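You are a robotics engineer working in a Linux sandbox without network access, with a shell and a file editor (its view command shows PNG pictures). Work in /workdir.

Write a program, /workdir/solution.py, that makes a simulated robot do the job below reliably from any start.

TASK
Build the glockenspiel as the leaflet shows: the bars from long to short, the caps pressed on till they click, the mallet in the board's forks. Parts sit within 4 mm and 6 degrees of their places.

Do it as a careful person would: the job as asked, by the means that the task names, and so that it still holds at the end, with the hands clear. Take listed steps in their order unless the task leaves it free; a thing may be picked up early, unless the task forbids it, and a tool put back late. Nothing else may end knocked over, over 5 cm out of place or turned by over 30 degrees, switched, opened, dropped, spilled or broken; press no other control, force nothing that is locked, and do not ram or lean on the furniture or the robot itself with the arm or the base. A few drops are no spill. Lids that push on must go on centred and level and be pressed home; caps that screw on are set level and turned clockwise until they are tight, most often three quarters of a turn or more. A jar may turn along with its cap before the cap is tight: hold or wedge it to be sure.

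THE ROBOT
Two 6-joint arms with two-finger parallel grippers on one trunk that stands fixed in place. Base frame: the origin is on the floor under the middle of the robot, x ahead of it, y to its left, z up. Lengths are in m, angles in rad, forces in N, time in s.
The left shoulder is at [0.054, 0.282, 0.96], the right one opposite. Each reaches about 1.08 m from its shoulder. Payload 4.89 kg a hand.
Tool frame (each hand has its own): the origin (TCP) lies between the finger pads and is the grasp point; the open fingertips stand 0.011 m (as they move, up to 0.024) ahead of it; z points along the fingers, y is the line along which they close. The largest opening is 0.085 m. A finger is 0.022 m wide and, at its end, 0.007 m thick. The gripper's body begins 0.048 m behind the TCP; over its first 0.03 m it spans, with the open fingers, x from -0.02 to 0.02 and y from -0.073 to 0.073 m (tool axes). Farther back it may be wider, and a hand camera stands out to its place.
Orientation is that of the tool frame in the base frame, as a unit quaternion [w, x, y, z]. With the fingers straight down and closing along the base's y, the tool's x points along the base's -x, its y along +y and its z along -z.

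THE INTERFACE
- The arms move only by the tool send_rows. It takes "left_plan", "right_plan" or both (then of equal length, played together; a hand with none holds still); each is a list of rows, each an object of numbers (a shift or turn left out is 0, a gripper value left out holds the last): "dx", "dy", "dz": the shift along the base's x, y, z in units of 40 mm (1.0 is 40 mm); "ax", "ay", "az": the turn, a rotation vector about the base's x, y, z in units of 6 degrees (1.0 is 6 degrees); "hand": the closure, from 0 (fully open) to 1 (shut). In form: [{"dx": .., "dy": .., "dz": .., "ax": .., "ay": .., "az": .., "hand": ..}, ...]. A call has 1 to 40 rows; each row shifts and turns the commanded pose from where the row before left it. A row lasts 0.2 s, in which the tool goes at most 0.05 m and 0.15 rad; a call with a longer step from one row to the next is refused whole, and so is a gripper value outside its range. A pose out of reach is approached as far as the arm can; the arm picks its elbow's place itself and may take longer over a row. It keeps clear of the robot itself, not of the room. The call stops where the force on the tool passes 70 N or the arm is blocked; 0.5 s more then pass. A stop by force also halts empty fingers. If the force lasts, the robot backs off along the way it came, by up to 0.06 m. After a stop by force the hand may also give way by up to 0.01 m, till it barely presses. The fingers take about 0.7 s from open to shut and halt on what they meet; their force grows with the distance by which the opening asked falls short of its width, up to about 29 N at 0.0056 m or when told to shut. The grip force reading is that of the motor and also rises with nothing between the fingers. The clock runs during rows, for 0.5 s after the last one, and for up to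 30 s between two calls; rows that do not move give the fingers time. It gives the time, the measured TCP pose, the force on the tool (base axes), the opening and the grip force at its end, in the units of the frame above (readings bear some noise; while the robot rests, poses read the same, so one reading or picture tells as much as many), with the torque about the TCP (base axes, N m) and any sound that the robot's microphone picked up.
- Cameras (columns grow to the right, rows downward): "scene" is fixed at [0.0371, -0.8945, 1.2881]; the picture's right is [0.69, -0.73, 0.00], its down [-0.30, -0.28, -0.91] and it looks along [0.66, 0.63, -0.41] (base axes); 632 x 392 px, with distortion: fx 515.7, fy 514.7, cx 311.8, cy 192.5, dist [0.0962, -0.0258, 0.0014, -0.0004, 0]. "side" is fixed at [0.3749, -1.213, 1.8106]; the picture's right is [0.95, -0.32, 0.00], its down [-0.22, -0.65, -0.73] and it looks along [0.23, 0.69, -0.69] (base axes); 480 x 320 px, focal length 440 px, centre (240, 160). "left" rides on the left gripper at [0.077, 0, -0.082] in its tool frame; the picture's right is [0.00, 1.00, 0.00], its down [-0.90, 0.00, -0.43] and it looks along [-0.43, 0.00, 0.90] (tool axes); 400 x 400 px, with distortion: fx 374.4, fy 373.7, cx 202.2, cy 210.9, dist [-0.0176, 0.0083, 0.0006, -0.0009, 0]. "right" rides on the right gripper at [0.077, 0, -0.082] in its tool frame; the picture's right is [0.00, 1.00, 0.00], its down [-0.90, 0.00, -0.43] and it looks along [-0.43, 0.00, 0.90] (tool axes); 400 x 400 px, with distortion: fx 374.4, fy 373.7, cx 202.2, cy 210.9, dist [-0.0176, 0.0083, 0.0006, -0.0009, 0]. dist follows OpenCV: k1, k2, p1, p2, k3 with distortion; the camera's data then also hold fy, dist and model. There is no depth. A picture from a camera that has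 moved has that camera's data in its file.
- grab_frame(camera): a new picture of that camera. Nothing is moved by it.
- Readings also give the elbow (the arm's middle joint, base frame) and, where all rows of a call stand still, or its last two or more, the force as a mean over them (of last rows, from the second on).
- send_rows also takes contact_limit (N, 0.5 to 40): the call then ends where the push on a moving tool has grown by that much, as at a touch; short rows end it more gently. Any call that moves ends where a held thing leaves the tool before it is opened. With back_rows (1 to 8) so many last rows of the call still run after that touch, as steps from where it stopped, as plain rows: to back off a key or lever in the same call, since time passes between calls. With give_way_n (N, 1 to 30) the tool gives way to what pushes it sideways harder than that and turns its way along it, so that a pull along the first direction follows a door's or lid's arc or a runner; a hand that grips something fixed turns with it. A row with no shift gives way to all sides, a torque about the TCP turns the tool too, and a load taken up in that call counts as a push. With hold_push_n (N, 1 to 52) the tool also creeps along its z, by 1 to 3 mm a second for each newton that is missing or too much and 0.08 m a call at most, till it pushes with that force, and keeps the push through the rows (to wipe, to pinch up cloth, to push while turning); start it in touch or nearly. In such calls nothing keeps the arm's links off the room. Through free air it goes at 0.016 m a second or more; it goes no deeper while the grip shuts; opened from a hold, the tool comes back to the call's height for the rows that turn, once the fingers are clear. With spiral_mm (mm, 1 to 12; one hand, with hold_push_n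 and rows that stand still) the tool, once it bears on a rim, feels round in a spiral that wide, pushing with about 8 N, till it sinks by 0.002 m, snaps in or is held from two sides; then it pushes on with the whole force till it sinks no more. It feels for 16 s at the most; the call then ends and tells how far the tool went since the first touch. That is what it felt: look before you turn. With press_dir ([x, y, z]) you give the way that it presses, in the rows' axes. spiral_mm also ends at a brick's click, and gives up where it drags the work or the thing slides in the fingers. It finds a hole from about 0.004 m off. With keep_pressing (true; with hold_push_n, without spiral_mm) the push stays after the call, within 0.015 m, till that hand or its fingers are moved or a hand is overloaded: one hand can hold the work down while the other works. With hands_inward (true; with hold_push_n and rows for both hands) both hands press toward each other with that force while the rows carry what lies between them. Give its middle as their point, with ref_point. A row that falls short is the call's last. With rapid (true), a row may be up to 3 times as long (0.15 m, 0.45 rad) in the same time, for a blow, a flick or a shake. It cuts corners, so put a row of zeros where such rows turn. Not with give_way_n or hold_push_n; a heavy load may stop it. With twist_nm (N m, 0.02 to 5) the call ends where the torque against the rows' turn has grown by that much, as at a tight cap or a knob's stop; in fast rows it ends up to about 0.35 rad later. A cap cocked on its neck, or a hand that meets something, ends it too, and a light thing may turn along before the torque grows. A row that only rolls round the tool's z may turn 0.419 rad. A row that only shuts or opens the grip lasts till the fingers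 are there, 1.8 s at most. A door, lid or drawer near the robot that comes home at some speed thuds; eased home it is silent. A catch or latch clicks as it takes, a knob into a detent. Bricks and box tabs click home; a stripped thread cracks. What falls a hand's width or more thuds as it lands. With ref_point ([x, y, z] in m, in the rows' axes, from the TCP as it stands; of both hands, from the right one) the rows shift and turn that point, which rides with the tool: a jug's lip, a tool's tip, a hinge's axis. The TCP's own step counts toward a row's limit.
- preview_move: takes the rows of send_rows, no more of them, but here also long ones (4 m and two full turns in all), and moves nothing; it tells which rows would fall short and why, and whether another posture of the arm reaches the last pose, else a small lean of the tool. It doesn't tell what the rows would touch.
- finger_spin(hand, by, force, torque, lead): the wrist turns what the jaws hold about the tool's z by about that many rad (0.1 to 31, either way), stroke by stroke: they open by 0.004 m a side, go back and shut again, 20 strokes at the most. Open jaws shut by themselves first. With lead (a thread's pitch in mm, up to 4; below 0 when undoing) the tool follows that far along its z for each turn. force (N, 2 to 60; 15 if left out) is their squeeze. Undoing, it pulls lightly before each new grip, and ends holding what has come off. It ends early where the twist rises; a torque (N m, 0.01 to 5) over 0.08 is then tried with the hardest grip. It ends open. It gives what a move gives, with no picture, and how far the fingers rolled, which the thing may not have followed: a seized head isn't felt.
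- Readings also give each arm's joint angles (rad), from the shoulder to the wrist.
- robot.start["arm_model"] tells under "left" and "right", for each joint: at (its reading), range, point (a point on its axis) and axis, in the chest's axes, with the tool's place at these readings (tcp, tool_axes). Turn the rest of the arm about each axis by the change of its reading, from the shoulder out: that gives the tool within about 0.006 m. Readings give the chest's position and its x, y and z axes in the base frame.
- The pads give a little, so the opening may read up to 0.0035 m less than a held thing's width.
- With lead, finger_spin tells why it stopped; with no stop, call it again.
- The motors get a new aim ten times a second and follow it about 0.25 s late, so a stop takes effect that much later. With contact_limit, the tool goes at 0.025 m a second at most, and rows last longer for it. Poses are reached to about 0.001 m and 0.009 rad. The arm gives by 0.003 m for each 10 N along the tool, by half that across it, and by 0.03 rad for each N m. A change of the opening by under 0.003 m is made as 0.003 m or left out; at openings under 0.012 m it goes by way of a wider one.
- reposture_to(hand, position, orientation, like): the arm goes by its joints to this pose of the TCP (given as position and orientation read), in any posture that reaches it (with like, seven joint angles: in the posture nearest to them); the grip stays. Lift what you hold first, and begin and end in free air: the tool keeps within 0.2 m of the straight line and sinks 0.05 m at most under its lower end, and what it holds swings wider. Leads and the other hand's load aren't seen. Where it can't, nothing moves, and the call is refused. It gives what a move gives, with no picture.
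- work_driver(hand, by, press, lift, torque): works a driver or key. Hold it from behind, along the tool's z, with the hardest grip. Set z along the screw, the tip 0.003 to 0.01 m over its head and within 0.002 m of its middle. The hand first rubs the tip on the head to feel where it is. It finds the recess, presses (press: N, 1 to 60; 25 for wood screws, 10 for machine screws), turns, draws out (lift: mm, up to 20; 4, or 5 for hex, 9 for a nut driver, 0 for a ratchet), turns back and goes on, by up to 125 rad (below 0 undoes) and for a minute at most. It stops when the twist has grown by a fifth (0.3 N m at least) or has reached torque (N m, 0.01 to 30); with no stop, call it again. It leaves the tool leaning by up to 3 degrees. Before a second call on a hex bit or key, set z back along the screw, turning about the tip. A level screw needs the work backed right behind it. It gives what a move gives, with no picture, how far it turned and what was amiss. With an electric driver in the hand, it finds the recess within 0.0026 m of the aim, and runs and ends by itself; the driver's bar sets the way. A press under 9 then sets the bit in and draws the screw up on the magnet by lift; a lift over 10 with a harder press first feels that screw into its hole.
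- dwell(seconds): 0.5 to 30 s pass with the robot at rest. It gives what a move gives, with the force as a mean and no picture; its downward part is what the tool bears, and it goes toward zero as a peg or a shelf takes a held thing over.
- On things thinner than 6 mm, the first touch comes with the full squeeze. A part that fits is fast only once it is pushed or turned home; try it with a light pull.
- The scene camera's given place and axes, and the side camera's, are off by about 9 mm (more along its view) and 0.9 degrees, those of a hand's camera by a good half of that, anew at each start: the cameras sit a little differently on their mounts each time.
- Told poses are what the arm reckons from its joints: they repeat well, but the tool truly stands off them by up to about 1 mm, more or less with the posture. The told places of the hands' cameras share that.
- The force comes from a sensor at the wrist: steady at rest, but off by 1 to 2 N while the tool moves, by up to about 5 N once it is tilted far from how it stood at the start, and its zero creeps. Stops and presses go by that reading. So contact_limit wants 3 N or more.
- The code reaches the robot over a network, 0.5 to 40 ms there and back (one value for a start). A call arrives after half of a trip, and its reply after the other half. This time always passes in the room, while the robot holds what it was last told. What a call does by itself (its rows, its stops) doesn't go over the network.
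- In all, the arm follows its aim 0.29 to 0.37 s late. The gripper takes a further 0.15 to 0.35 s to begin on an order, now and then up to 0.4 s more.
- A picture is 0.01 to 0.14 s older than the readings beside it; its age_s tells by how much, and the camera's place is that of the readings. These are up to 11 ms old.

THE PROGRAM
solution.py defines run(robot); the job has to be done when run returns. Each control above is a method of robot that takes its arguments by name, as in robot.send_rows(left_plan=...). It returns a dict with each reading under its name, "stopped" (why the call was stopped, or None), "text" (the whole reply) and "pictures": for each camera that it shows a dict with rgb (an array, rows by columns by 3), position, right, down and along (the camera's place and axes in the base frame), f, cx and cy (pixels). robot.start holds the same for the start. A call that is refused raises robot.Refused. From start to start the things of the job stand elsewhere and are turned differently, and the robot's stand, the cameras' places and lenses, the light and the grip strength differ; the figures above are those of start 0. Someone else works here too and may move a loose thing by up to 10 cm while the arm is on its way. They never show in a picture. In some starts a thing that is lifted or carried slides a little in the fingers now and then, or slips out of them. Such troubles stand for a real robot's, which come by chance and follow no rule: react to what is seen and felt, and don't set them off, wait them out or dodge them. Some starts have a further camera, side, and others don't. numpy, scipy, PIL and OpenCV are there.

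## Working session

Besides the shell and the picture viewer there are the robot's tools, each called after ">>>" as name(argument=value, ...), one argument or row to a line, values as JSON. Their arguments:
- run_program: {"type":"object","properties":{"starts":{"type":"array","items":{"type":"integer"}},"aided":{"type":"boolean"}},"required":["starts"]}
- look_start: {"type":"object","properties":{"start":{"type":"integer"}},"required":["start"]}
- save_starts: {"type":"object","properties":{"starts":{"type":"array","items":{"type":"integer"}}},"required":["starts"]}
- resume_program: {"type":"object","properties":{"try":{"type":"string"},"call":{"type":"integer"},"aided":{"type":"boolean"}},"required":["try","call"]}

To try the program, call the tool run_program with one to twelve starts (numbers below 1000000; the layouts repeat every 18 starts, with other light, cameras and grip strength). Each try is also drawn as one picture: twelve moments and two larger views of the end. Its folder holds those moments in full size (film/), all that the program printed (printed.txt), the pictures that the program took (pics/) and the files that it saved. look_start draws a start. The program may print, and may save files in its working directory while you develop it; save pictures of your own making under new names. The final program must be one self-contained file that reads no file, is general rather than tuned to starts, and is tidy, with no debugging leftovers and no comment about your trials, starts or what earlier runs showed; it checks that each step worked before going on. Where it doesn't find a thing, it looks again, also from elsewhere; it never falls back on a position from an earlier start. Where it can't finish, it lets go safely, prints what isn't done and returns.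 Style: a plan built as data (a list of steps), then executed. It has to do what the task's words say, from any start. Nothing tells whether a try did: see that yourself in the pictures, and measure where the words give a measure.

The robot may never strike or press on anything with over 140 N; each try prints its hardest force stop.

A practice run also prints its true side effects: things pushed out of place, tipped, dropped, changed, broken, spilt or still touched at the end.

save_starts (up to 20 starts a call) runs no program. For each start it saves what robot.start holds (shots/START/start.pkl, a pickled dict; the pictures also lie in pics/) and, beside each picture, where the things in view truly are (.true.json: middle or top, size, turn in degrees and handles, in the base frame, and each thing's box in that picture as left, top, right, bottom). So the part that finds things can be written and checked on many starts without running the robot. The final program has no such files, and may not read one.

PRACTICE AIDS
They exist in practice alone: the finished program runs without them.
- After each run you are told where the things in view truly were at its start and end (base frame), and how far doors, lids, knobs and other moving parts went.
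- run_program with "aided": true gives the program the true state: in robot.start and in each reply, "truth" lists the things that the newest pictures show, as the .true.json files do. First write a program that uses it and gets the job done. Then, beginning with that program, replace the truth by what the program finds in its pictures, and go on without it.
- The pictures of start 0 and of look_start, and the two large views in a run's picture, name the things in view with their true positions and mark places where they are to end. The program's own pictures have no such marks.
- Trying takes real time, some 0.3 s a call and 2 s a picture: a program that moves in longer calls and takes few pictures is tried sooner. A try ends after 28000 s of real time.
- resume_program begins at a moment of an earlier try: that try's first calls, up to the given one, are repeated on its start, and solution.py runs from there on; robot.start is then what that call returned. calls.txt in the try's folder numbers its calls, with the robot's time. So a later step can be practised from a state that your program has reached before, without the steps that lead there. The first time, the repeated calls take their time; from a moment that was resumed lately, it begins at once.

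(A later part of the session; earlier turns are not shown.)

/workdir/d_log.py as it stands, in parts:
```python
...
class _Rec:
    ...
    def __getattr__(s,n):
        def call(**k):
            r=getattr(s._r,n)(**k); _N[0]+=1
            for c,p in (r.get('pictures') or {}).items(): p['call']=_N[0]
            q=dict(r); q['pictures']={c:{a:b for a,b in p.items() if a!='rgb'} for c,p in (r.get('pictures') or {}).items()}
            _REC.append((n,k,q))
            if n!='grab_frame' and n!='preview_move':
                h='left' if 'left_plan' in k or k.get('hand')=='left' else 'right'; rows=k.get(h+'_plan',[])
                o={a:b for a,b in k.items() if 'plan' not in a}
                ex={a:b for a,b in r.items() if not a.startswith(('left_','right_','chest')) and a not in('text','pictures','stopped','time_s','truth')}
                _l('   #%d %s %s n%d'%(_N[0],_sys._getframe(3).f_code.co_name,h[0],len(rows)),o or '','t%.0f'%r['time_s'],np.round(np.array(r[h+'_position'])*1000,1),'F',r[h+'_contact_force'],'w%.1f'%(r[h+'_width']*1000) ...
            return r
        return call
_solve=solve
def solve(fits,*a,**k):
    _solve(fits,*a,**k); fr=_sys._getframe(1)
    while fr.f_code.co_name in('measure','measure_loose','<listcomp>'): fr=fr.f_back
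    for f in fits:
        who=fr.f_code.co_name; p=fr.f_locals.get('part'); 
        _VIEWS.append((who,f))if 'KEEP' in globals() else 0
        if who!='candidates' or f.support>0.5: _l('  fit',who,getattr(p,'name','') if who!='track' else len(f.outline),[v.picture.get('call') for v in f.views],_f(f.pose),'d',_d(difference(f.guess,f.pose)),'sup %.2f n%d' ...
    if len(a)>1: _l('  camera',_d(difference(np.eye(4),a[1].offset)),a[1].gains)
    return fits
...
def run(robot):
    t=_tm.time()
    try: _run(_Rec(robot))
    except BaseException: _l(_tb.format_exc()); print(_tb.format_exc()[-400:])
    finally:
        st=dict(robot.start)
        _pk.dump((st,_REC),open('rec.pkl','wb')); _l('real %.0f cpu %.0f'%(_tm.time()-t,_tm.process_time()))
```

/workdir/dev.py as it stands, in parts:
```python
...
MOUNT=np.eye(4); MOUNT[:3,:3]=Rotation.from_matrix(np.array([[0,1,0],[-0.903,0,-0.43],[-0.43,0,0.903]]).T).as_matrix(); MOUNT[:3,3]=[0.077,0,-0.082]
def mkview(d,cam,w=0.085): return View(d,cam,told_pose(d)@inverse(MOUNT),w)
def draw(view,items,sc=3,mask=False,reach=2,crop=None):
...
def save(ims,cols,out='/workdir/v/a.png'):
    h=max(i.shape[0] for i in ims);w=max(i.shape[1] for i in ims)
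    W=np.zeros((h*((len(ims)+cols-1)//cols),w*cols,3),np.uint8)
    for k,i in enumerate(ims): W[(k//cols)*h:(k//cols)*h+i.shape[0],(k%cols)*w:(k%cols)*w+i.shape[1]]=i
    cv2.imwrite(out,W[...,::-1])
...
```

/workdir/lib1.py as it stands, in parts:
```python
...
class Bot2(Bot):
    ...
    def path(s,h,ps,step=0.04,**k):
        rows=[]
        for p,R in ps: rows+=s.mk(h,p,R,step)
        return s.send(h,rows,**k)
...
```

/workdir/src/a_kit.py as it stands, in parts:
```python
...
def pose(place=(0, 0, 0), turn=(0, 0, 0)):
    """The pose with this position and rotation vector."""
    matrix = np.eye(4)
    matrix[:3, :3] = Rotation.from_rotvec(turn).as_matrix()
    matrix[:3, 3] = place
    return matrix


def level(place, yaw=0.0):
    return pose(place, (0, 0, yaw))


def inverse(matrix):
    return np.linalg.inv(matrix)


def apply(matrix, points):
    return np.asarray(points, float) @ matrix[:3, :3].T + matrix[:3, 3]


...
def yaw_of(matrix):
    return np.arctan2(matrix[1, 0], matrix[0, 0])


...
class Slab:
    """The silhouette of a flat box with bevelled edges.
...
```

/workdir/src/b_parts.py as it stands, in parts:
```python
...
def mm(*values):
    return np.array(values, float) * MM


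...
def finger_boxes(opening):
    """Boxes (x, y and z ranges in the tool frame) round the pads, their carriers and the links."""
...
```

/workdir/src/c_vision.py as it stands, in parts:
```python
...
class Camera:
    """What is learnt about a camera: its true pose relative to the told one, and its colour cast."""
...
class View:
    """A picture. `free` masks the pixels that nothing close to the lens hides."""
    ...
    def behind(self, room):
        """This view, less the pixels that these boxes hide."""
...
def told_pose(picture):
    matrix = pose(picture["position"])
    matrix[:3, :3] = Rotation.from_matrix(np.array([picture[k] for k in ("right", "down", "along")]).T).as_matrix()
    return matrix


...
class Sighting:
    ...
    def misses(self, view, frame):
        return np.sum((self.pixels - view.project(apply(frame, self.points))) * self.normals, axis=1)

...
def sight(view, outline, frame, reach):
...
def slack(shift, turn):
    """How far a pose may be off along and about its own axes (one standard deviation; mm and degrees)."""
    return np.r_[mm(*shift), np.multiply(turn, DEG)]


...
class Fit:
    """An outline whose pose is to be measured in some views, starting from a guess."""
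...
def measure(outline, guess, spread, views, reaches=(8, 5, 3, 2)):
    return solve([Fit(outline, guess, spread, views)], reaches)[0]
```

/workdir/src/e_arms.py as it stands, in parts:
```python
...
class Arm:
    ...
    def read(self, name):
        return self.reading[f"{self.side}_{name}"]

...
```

```bash
cd /workdir && sed -i 's/if not a.startswith((.left_.,.right_.,.chest.))/if not a.startswith(("left_","right_","chest")) and "joints allow" not in a/' d_log.py && grep -n "joints allow" d_log.py | cut -c1-120; ls runs/010_start18 runs/010_start18/pics | head -60; sed -E "s/\{['\"](left|right) joints allow[^}]*\}//" runs/010_start18/log.txt | sed -n '/plan red rail/,$p' | head -50 | cut -c1-190
```

```text
18:                ex={a:b for a,b in r.items() if not a.startswith(("left_","right_","chest")) and "joints allow" not i
runs/010_start18:
calls.txt
film
film.png
log.txt
pics
printed.txt
rec.pkl
solution.py

runs/010_start18/pics:
000_left.json
000_left.png
000_right.json
000_right.png
000_scene.json
000_scene.png
000_side.json
000_side.png
003_scene.json
003_scene.png
005_right.json
005_right.png
011_right.json
011_right.png
013_right.json
013_right.png
016_right.json
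016_right.png
018_right.json
018_right.png
021_right.json
021_right.png
023_right.json
023_right.png
025_right.json
025_right.png
028_right.json
028_right.png
030_right.json
030_right.png
032_right.json
032_right.png
035_right.json
035_right.png
039_left.json
039_left.png
041_left.json
041_left.png
044_left.json
044_left.png
046_left.json
046_left.png
049_left.json
049_left.png
051_left.json
051_left.png
053_left.json
053_left.png
056_left.json
plan red rail (768.9 -326.7 720.4|y2.3 t1.7) right lean 5 cant -0 x -1 open 32 turns 0 180 0.1s
   #49 travel l n11  t89 [ 439.1  452.2 1129.3] F [0.4, -0.2, -0.6] w85.3  
   #50 travel r n15  t93 [ 768.6 -327.1  805.3] F [-1.0, 0.2, 0.1] w31.7  
  fit confirm red rail [51] (770.1 -327.1 717.8|y2.5 t1.5) d (1.18 -0.50 -2.53|-0.55 -0.83 0.22) sup 0.97 n255
   #52 pick r n1  t94 [ 768.4 -328.2  780.4] F [-1.0, 0.0, 0.2] w31.7  
   #53 pick r n1 {'contact_limit': 5.0} t96 [ 767.5 -327.4  749.4] F [-0.3, -0.4, -0.2] w31.7  
   #54 pick r n1  t97 [ 767.4 -327.4  749.5] F [-1.5, 0.1, 2.1] w15.8  
  fit see_held red rail [55] (769.6 -326.0 717.6|y2.6 t1.0) d (-0.44 1.12 -0.31|-0.24 0.45 0.06) sup 0.99 n99
   #56 travel r n4  t99 [ 767.3 -327.5  814.4] F [-0.4, 0.0, -0.9] w15.8  
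   #57 travel r n19  t104 [ 866.9 -233.6  879.6] F [-0.6, -0.3, -1.3] w15.8  
  fit see_held red rail [58] (866.9 -230.3 847.6|y83.4 t0.1) d (1.17 -0.49 -0.05|-0.03 0.31 0.08) sup 1.00 n109
  fit track 1 [58] (826.5 -88.6 718.8|y-93.1 t0.0) d (-1.55 -0.51 0.21|0.00 0.00 0.12) sup 1.00 n125
   #59 travel r n9  t106 [881.9 -95.1 812.3] F [-1.1, -0.1, -0.3] w15.8  
   #60 settle r n2  t107 [881.5 -95.4 783. ] F [-0.9, 0.3, 0.0] w15.8  
   #61 settle r n2  t108 [881.3 -95.3 782.3] F [-0.3, 0.1, -1.1] w15.8  
   #62 settle r n2  t109 [881.6 -95.  781.9] F [-0.3, 0.2, -1.1] w15.8  
  fit see_held red rail [63] (881.6 -91.9 749.9|y83.6 t1.1) d (-0.33 0.19 0.04|-0.27 -0.80 0.04) sup 0.99 n98
  fit track 1 [58, 63] (826.5 -88.7 719.4|y-93.2 t0.0) d (0.13 0.02 0.51|0.03 0.02 -0.07) sup 1.00 n183
   #64 settle r n2  t111 [882.1 -94.3 783.3] F [-0.2, -0.1, -0.5] w15.8  
  fit see_held red rail [65] (881.8 -90.6 751.2|y83.4 t0.3) d (1.18 -0.06 -0.09|-0.11 0.13 -0.04) sup 0.95 n95
  fit track 1 [58, 65] (826.3 -88.9 720.0|y-93.2 t0.1) d (0.17 -0.16 0.62|0.03 0.01 -0.00) sup 1.00 n182
   #66 settle r n2  t112 [881.5 -95.3 783.8] F [-0.8, 0.2, -0.8] w15.8  
   #67 settle r n2  t113 [882.2 -96.6 783.3] F [-0.1, 0.0, -1.0] w15.8  
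   #68 settle r n2  t114 [881.8 -95.2 783.7] F [-0.9, 0.2, -0.8] w15.8  
   #69 settle r n2  t115 [881.8 -96.3 783.5] F [-0.6, -0.3, -0.9] w15.8  
   #70 settle r n2  t116 [881.1 -95.6 783.4] F [-0.6, 0.4, -0.9] w15.8  
  fit see_held red rail [71] (881.1 -90.9 751.2|y83.3 t0.1) d (0.75 -0.07 -0.15|-0.02 0.15 -0.01) sup 0.95 n98
  fit track 1 [58, 71] (826.3 -88.7 719.3|y-93.1 t0.1) d (-0.21 -0.06 -0.68|-0.01 0.02 0.06) sup 1.00 n183
   #72 settle r n2  t118 [882.1 -96.7 782.8] F [-0.2, 0.4, -0.3] w15.8  
   #73 settle r n2  t119 [881.5 -96.8 784.2] F [-0.6, -0.2, -0.5] w15.8  
   #74 settle r n2  t120 [881.2 -95.4 782.6] F [-0.2, -0.3, -0.8] w15.8  
   #75 settle r n2  t121 [881.9 -97.  782.6] F [-0.9, -0.2, -0.8] w15.8  
   #76 settle r n2  t122 [881.  -96.5 783.6] F [-0.4, -0.1, -0.3] w15.8  
  fit see_held red rail [77] (881.2 -90.9 751.2|y83.6 t0.1) d (0.95 -0.19 -0.16|0.02 0.16 -0.03) sup 0.93 n101
  fit track 1 [58, 77] (826.4 -88.8 719.6|y-93.2 t0.1) d (0.06 0.12 0.27|0.02 0.02 -0.04) sup 1.00 n183
   #78 settle r n2  t123 [881.8 -97.4 783.4] F [-0.2, -0.4, -0.7] w15.8  
   #79 settle r n2  t124 [881.6 -97.5 783.8] F [-0.8, 0.0, 0.0] w15.8  
   #80 settle r n2  t125 [881.3 -97.5 782.7] F [-0.4, -0.2, -0.4] w15.8  
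   #81 settle r n2  t126 [881.5 -97.9 783.8] F [-0.6, 0.1, -1.0] w15.8  
   #82 settle r n2  t128 [881.6 -98.1 783.9] F [-0.3, -0.5, -0.7] w15.8  
   #83 lower r n1 {'contact_limit': 5.0} t129 [881.5 -97.6 774.4] F [-0.5, -0.4, 1.3] w15.8 stopped in row 1 (right hand): the force on the tool changed by as much as was asked; the commande
   #84 travel r n3  t130 [881.1 -97.4 814.3] F [-0.4, -0.3, -1.1] w15.8  
   #85 travel r n9  t133 [ 868.  -233.   881.3] F [-0.6, 0.4, -1.5] w15.8  
  fit see_held red rail [86] (868.1 -227.0 849.1|y83.3 t0.1) d (0.14 0.23 0.11|0.00 0.27 0.09) sup 0.87 n90
  fit track 1 [86] (826.2 -88.7 719.6|y-93.1 t0.1) d (-0.06 -0.20 -0.00|0.00 0.00 0.05) sup 1.00 n128
   #87 travel r n9  t135 [881.6 -97.9 813.5] F [-0.6, -0.8, -0.8] w15.8  
   #88 settle r n2  t136 [881.9 -97.9 783.4] F [-0.5, 0.0, -0.4] w15.8  
   #89 settle r n2  t138 [880.8 -97.3 782.7] F [-0.5, -0.2, -0.7] w15.8  
   #90 settle r n2  t139 [881.7 -97.6 783.9] F [-0.3, 0.0, -0.6] w15.8  
   #91 settle r n2  t140 [881.5 -98.4 783.1] F [-0.9, -0.4, -0.9] w15.8  
```

```bash
cd /workdir && python3 - <<'EOF'
s=open('d_log.py').read()
s=s.replace("""        _VIEWS.append((who,f))if 'KEEP' in globals() else 0\n""","""        if who!='candidates' or f.support>0.4: _VIEWS.append(dict(who=who,n=_N[0],name=getattr(p,'name',''),outline=_ser(f.outline),guess=f.guess,pose=f.pose,slack=f.slack,sup=f.support,count=f.count,reaches=a[0] if a else None,views=[(v.picture.get('call'),v.camera.offset,v.camera.gains,np.packbits(v.free>0.5)) for v in f.views]))\n""")
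s=s.replace("_solve=solve","""def _ser(o): return [(type(x).__name__,{k:(_ser(v) if k=='outline' else v) for k,v in x.__dict__.items()}) for x in o]
_solve=solve""")
s=s.replace("_pk.dump((st,_REC),open('rec.pkl','wb'));","_pk.dump((st,_REC),open('rec.pkl','wb')); _pk.dump(_VIEWS,open('fits.pkl','wb'));")
s=s.replace("r['stopped'] or '',ex or '')","(r['stopped'] or '')[:90],str(ex or '')[:200])")
open('d_log.py','w').write(s)
s=open('dev.py').read()
s=s.replace("def mkview(d,cam,w=0.085): return View(d,cam,told_pose(d)@inverse(MOUNT),w)","def mkview(d,cam,w=0.085): return View(d,cam).behind([(told_pose(d)@inverse(MOUNT),b) for b in finger_boxes(w)])")
s+='''
def deser(o): return [globals()[n](**{k:(deser(v) if k=='outline' else v) for k,v in d.items()}) for n,d in o]
class Run:
    def __init__(s,name):
        s.dir=sorted(glob.glob('/workdir/runs/%s*'%name))[0]; s.start,s.rec=pickle.load(open(s.dir+'/rec.pkl','rb'))
        s.fits=pickle.load(open(s.dir+'/fits.pkl','rb')) if os.path.exists(s.dir+'/fits.pkl') else []
    def reply(s,n):
        r=dict(s.rec[n-1][2]); r['pictures']={c:dict(p,rgb=cv2.imread(s.dir+'/pics/%03d_%s.png'%(n,c))[...,::-1].copy()) for c,p in r['pictures'].items()}; return r
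    def pic(s,n): return list(s.reply(n)['pictures'].values())[0]
    def fit(s,n,who=None,k=-1):
        d=[f for f in s.fits if f['n']==n and (who is None or f['who']==who)][k]; return s.mk(d)
    def mk(s,d):
        vs=[]
        for c,off,g,fr in d['views']:
            v=View(s.pic(c),Camera(off,g)); v.free=np.unpackbits(fr)[:v.free.size].reshape(v.free.shape).astype(np.float32); vs.append(v)
        return Fit(deser(d['outline']),d['guess'],d['slack'],vs,d['pose'],d['sup'],d['count'])
class Fake:
    Refused=KeyError
    def __init__(s,run): s.run=run; s.n=0; s.start=run.start
    def __getattr__(s,name):
        def call(**k):
            s.n+=1
            if s.n>len(s.run.rec) or s.run.rec[s.n-1][0]!=name: raise StopIteration('replay diverged at %d'%s.n)
            return s.run.reply(s.n)
        return call
'''
open('dev.py','w').write(s)
EOF
cat > ov.py <<'EOF'
# overlay: python3 ov.py RUN scale cols n:who[:k[:view[:x0,y0,x1,y1]]] ...
from dev import *
R=Run(sys.argv[1]); sc=float(sys.argv[2]); ims=[]
for a in sys.argv[4:]:
    p=a.split(':'); n=int(p[0]); crop=[int(c) for c in p[4].split(',')] if len(p)>4 else None
    if len(p)==1 or not p[1]:
        ims.append(draw(View(R.pic(n),Camera()),[],sc,crop=crop)); continue
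    f=R.fit(n,p[1],int(p[2]) if len(p)>2 and p[2] else -1)
    ims.append(draw(f.views[int(p[3]) if len(p)>3 and p[3] else -1],[(f.outline,f.pose)],sc,mask=True,crop=crop))
save(ims,int(sys.argv[3]))
EOF
mkdir -p /tmp/rp && cd /tmp/rp && python3 - <<'EOF'
import sys; sys.path.insert(0,'/workdir')
from dev import *
R=Run('010')
exec(open('/workdir/d_log.py').read())
run(Fake(R))
EOF
cp /tmp/rp/fits.pkl /workdir/runs/010_start18/ && cd /workdir && python3 ov.py 010 2 2 51:confirm 55:see_held 58:see_held 65:see_held
```

```text
ly(s.n)
           ~~~~~~~~~~~^^^^^
  File "/workdir/dev.py", line 36, in reply
    r=dict(s.rec[n-1][2]); r['pictures']={c:dict(p,rgb=cv2.imread(s.dir+'/pics/%03d_%s.png'%(n,c))[...,::-1].copy()) for c,p in r['pictures'].items()}; return r
                                                       ~~~~~~~~~~~~~~~~~~~~~~~~~~~~~~~~~~~~~~~~~~~^^^^^^^^^^
TypeError: 'NoneType' object is not subscriptable
[ WARN:0@1.109] global loadsave.cpp:275 findDecoder imread_('/workdir/runs/010_start18/pics/009_right.png'): can't open/read file: check file path/integrity
Traceback (most recent call last):
  File "/workdir/ov.py", line 8, in <module>
    f=R.fit(n,p[1],int(p[2]) if len(p)>2 and p[2] else -1)
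  File "/workdir/dev.py", line 39, in fit
    d=[f for f in s.fits if f['n']==n and (who is None or f['who']==who)][k]; return s.mk(d)
      ~~~~~~~~~~~~~~~~~~~~~~~~~~~~~~~~~~~~~~~~~~~~~~~~~~~~~~~~~~~~~~~~~~~^^^
IndexError: list index out of range
```

View /workdir/v/a.png

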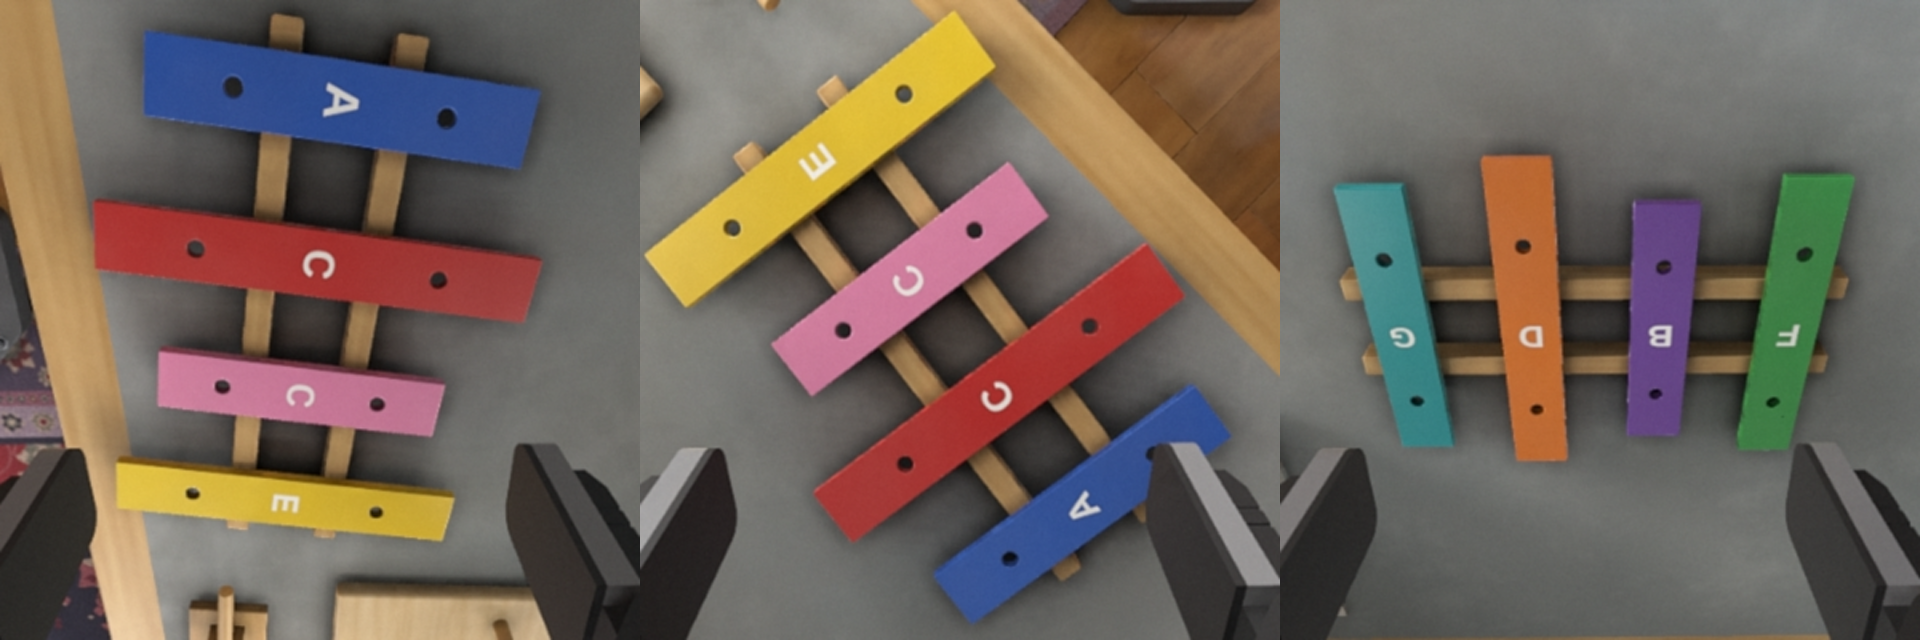

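```bash
cd /workdir && head -14 runs/010_start18/calls.txt | cut -c1-110; grep -n "#" runs/010_start18/log.txt | head -10 | cut -c1-70; sed -n 50,60p runs/010_start18/calls.txt | cut -c1-110; ls runs/010_start18/pics/*.png | wc -l; grep -c grab_frame runs/010_start18/calls.txt;  ls runs/010_start18/pics/*.png | xargs -n1 basename | tr '\n' ' '
```

```text
1 2.5 s send_rows
2 5.0 s send_rows
3 5.0 s grab_frame
4 8.7 s send_rows
5 8.8 s grab_frame
6 12.7 s send_rows
7 13.9 s send_rows
8 17.8 s send_rows
9 17.8 s grab_frame
10 20.3 s send_rows
11 20.4 s grab_frame
12 22.9 s send_rows
13 22.9 s grab_frame
14 25.9 s send_rows
1:   #1 travel l n9  t2 [ 438.2  452.3 1129.7] F [-0.3, -0.5, 0.0] w85
2:   #2 travel r n9  t5 [ 438.2 -453.3 1129.9] F [0.0, -0.3, -0.3] w85
8:   #4 travel r n13  t9 [ 753.  -122.9 1059.3] F [-0.7, -0.6, -0.1] w
10:   #6 travel r n15  t13 [ 432.1 -497.1 1128.7] F [-0.3, 0.2, 0.2] w
11:   #7 travel l n3  t14 [ 438.4  454.  1129.5] F [-0.1, -0.2, -0.6] 
12:   #8 travel r n15  t18 [ 745.8 -124.5 1060.2] F [-0.6, -0.1, -0.4]
13:   #10 travel r n9  t20 [ 794.7 -196.6  937. ] F [-0.6, 0.8, -0.1] 
14:   #12 travel r n9  t23 [ 658.1 -138.9  876.9] F [-0.9, 0.6, 0.0] w
15:   #14 travel r n11  t26 [767.5 -32.  936.4] F [-0.1, -0.2, -0.1] w
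16:   #16 travel r n9  t28 [702.  -74.6 950.2] F [-0.2, 0.0, 0.0] w85.
50 92.9 s send_rows
51 93.0 s grab_frame
52 94.0 s send_rows
53 95.8 s send_rows
54 97.3 s send_rows
55 97.3 s grab_frame
56 99.0 s send_rows
57 103.5 s send_rows
58 103.5 s grab_frame
59 106.2 s send_rows
60 107.3 s send_rows
43
39
000_left.png 000_right.png 000_scene.png 000_side.png 003_scene.png 005_right.png 011_right.png 013_right.png 016_right.png 018_right.png 021_right.png 023_right.png 025_right.png 028_right.png 030_right.png 032_right.png 035_right.png 039_left.png 041_left.png 044_left.png 046_left.png 049_left.png 051_left.png 053_left.png 056_left.png 058_left.png 062_right.png 067_right.png 071_right.png 077_right.png 079_right.png 086_right.png 093_right.png 103_right.png 111_right.png 114_right.png 121_right.png 128_right.png 138_right.png 146_right.png 152_right.png 159_right.png 166_right.png 
```

```bash
cd /workdir && python3 - <<'EOF'
s=open('dev.py').read()
s=s.replace("""    def reply(s,n):
        r=dict(s.rec[n-1][2]); r['pictures']={c:dict(p,rgb=cv2.imread(s.dir+'/pics/%03d_%s.png'%(n,c))[...,::-1].copy())""","""        ps=sorted([f for f in glob.glob(s.dir+'/pics/*.png') if not os.path.basename(f).startswith('000_')],key=lambda f:int(os.path.basename(f).split('_')[0]))
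        gs=[i+1 for i,c in enumerate(s.rec) if c[2]['pictures']]; s.png=dict(zip(gs,ps[-len(gs):]))
    def reply(s,n):
        r=dict(s.rec[n-1][2]); r['pictures']={c:dict(p,rgb=cv2.imread(s.png[n])[...,::-1].copy())""")
open('dev.py','w').write(s)
EOF
cat > replay.py <<'EOF'
import sys; sys.path.insert(0,'/workdir')
from dev import *
R=Run(sys.argv[1]); os.makedirs('/tmp/rp',exist_ok=True); os.chdir('/tmp/rp')
exec(open('/workdir/d_log.py').read())
run(Fake(R))
EOF
python3 replay.py 010 | tail -2; cp /tmp/rp/fits.pkl /workdir/runs/010_start18/ && python3 ov.py 010 2 2 51:confirm 55:see_held 58:see_held 65:see_held
```

```text
dev.Trouble: the red rail won't go on
Traceback (most recent call last):
  File "/workdir/ov.py", line 8, in <module>
    f=R.fit(n,p[1],int(p[2]) if len(p)>2 and p[2] else -1)
  File "/workdir/dev.py", line 41, in fit
    d=[f for f in s.fits if f['n']==n and (who is None or f['who']==who)][k]; return s.mk(d)
      ~~~~~~~~~~~~~~~~~~~~~~~~~~~~~~~~~~~~~~~~~~~~~~~~~~~~~~~~~~~~~~~~~~~^^^
IndexError: list index out of range
```

View /workdir/v/a.png

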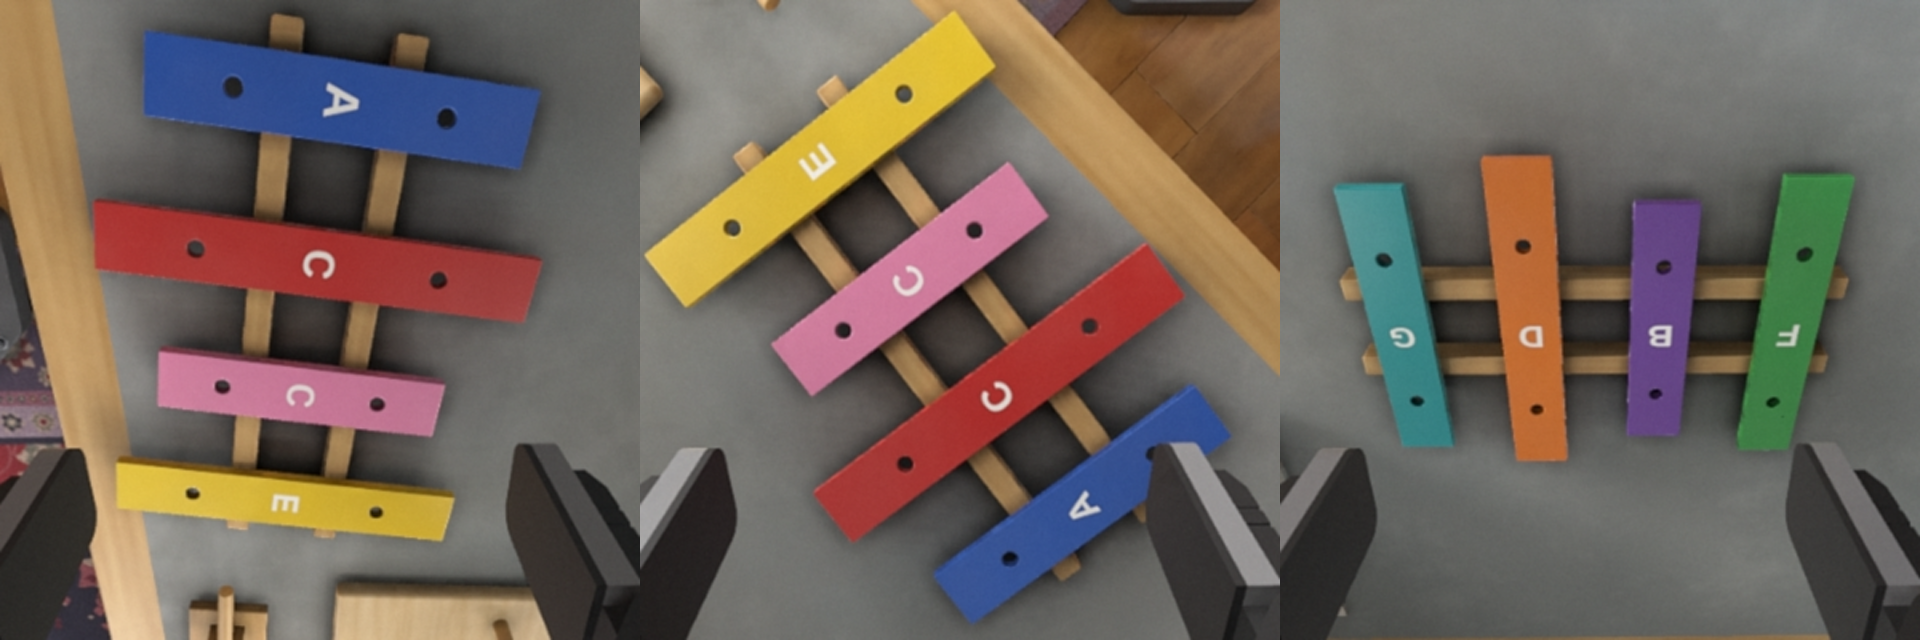

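```bash
cd /workdir && rm -f v/a.png; grep -n "_VIEWS" d_log.py | cut -c1-100; python3 -c "
import pickle;F=pickle.load(open('/tmp/rp/fits.pkl','rb'));print(len(F),[(f['n'],f['who']) for f in F][-12:])"; tail -5 /tmp/rp/log.txt | cut -c1-150
```

```text
3:_LOG=open('log.txt','w'); _REC=[]; _N=[0]; _VIEWS=[]
29:        if who!='candidates' or f.support>0.4: _VIEWS.append(dict(who=who,n=_N[0],name=getattr(p,
50:        _pk.dump((st,_REC),open('rec.pkl','wb')); _pk.dump(_VIEWS,open('fits.pkl','wb')); _l('rea
0 []
  File "joined", line 1337, in run
  File "joined", line 1326, in fit
dev.Trouble: the red rail won't go on

real 18 cpu 19
```

```bash
cd /workdir && cat > replay.py <<'EOF'
import sys,os; sys.path.insert(0,'/workdir')
import dev
R=dev.Run(sys.argv[1]); os.makedirs('/tmp/rp',exist_ok=True); os.chdir('/tmp/rp')
exec(open('/workdir/d_log.py').read(),dev.__dict__)
dev.run(dev.Fake(R))
EOF
python3 replay.py 010 | tail -2; cp /tmp/rp/fits.pkl /workdir/runs/010_start18/ && python3 ov.py 010 2 2 51:confirm 55:see_held 58:see_held 65:see_held; ls -la v/a.png
```

```text
dev.Trouble: the red rail won't go on

-rw-r--r-- 1 agent agent 2501845 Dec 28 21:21 v/a.png
```

View /workdir/v/a.png

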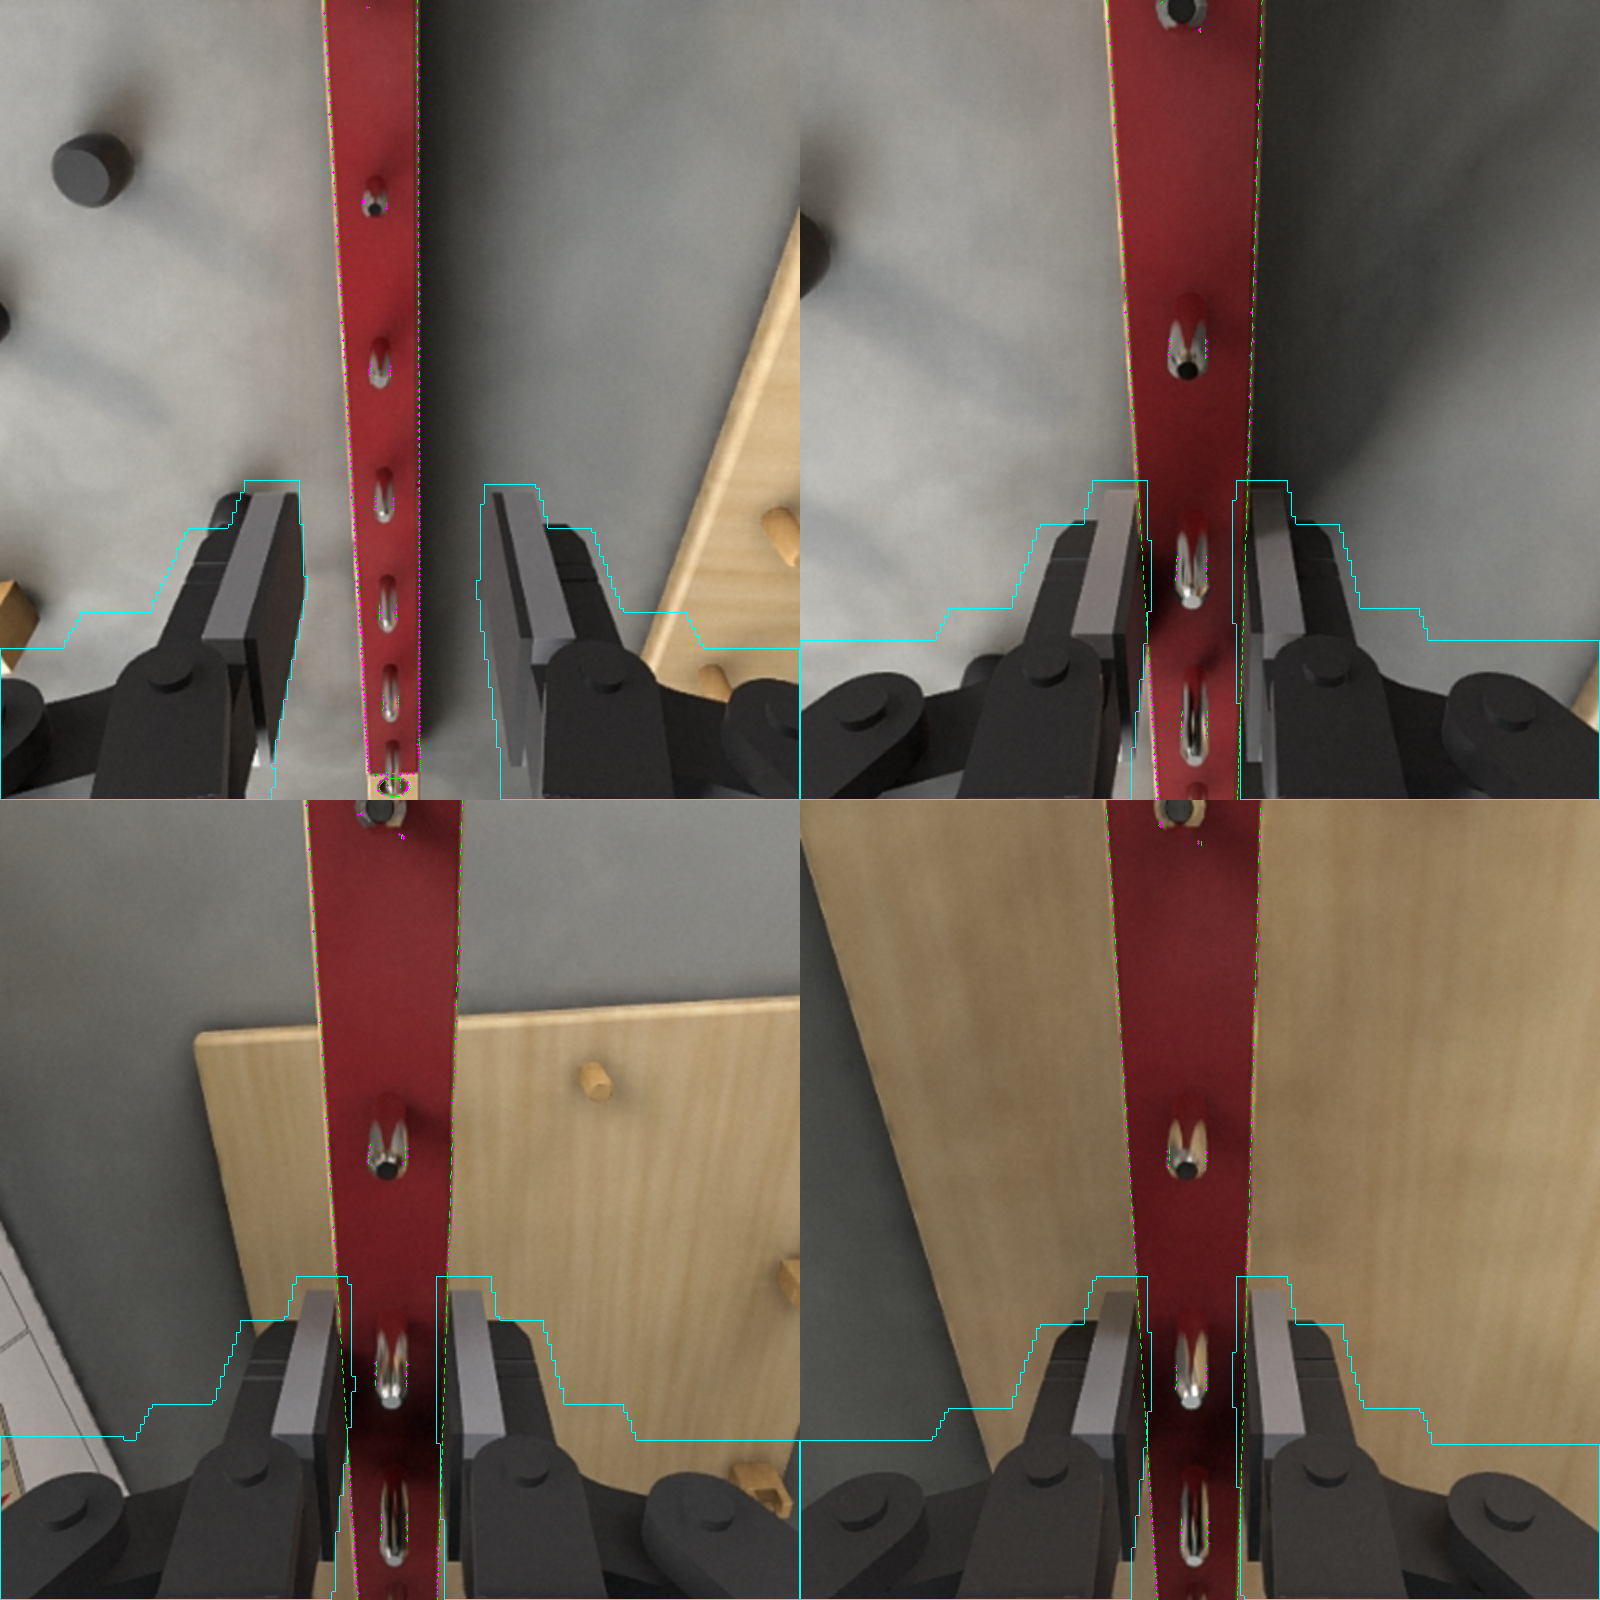

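```bash
cd /workdir && cat > t20.py <<'EOF'
from dev import *
R=Run('010')
for n,who in((51,'confirm'),(55,'see_held')):
    f=R.fit(n,who); g=level((*f.pose[:2,3],0.7197),yaw_of(f.pose))
    ol=[Slab(*mm(254.4,15.6,21.5,21.5),'red')]
    ft=measure(ol,g,slack((2,2,.01),(.01,.01,1)),f.views,(5,3,3))
    v=f.views[0]; s=sight(v,ol,ft.pose,4); m=s.misses(v,ft.pose); d=np.linalg.norm(apply(ft.pose,s.points)-v.eye,axis=1)
    for lo,hi in((0.07,.1),(.1,.13),(.13,.16),(.16,.2),(.2,.3)):
        k=(d>lo)&(d<hi)&(abs(s.points[:,1])>0.007)
        if k.sum()>5: print(n,lo,k.sum(),'px',np.median(m[k&(s.points[:,1]>0)]).round(2),np.median(m[k&(s.points[:,1]<0)]).round(2),'mm',(np.mean(m[k]*d[k])/374*1000).round(3))
ims=[draw(View(R.pic(55),Camera()),[],7,crop=c) for c in((140,135,250,205),(140,250,250,320),(140,325,250,395))]+[draw(View(R.pic(65),Camera()),[],7,crop=c) for c in((140,135,250,205),(140,250,250,320),(140,0,250,70))]
save(ims,3)
EOF
python3 t20.py
```

```text
51 0.13 74 px -0.44 -0.47 mm -0.157
51 0.16 66 px -0.11 -0.35 mm -0.089
51 0.2 66 px -0.05 -0.06 mm -0.094
55 0.07 52 px -1.29 -0.56 mm -0.226
55 0.1 6 px -1.19 -0.72 mm -0.258
55 0.13 19 px nan -0.07 mm 0.028
numpy/_core/fromnumeric.py:3860: RuntimeWarning: Mean of empty slice.
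  return _methods._mean(a, axis=axis, dtype=dtype,
numpy/_core/_methods.py:144: RuntimeWarning: invalid value encountered in scalar divide
  ret = ret.dtype.type(ret / rcount)
```

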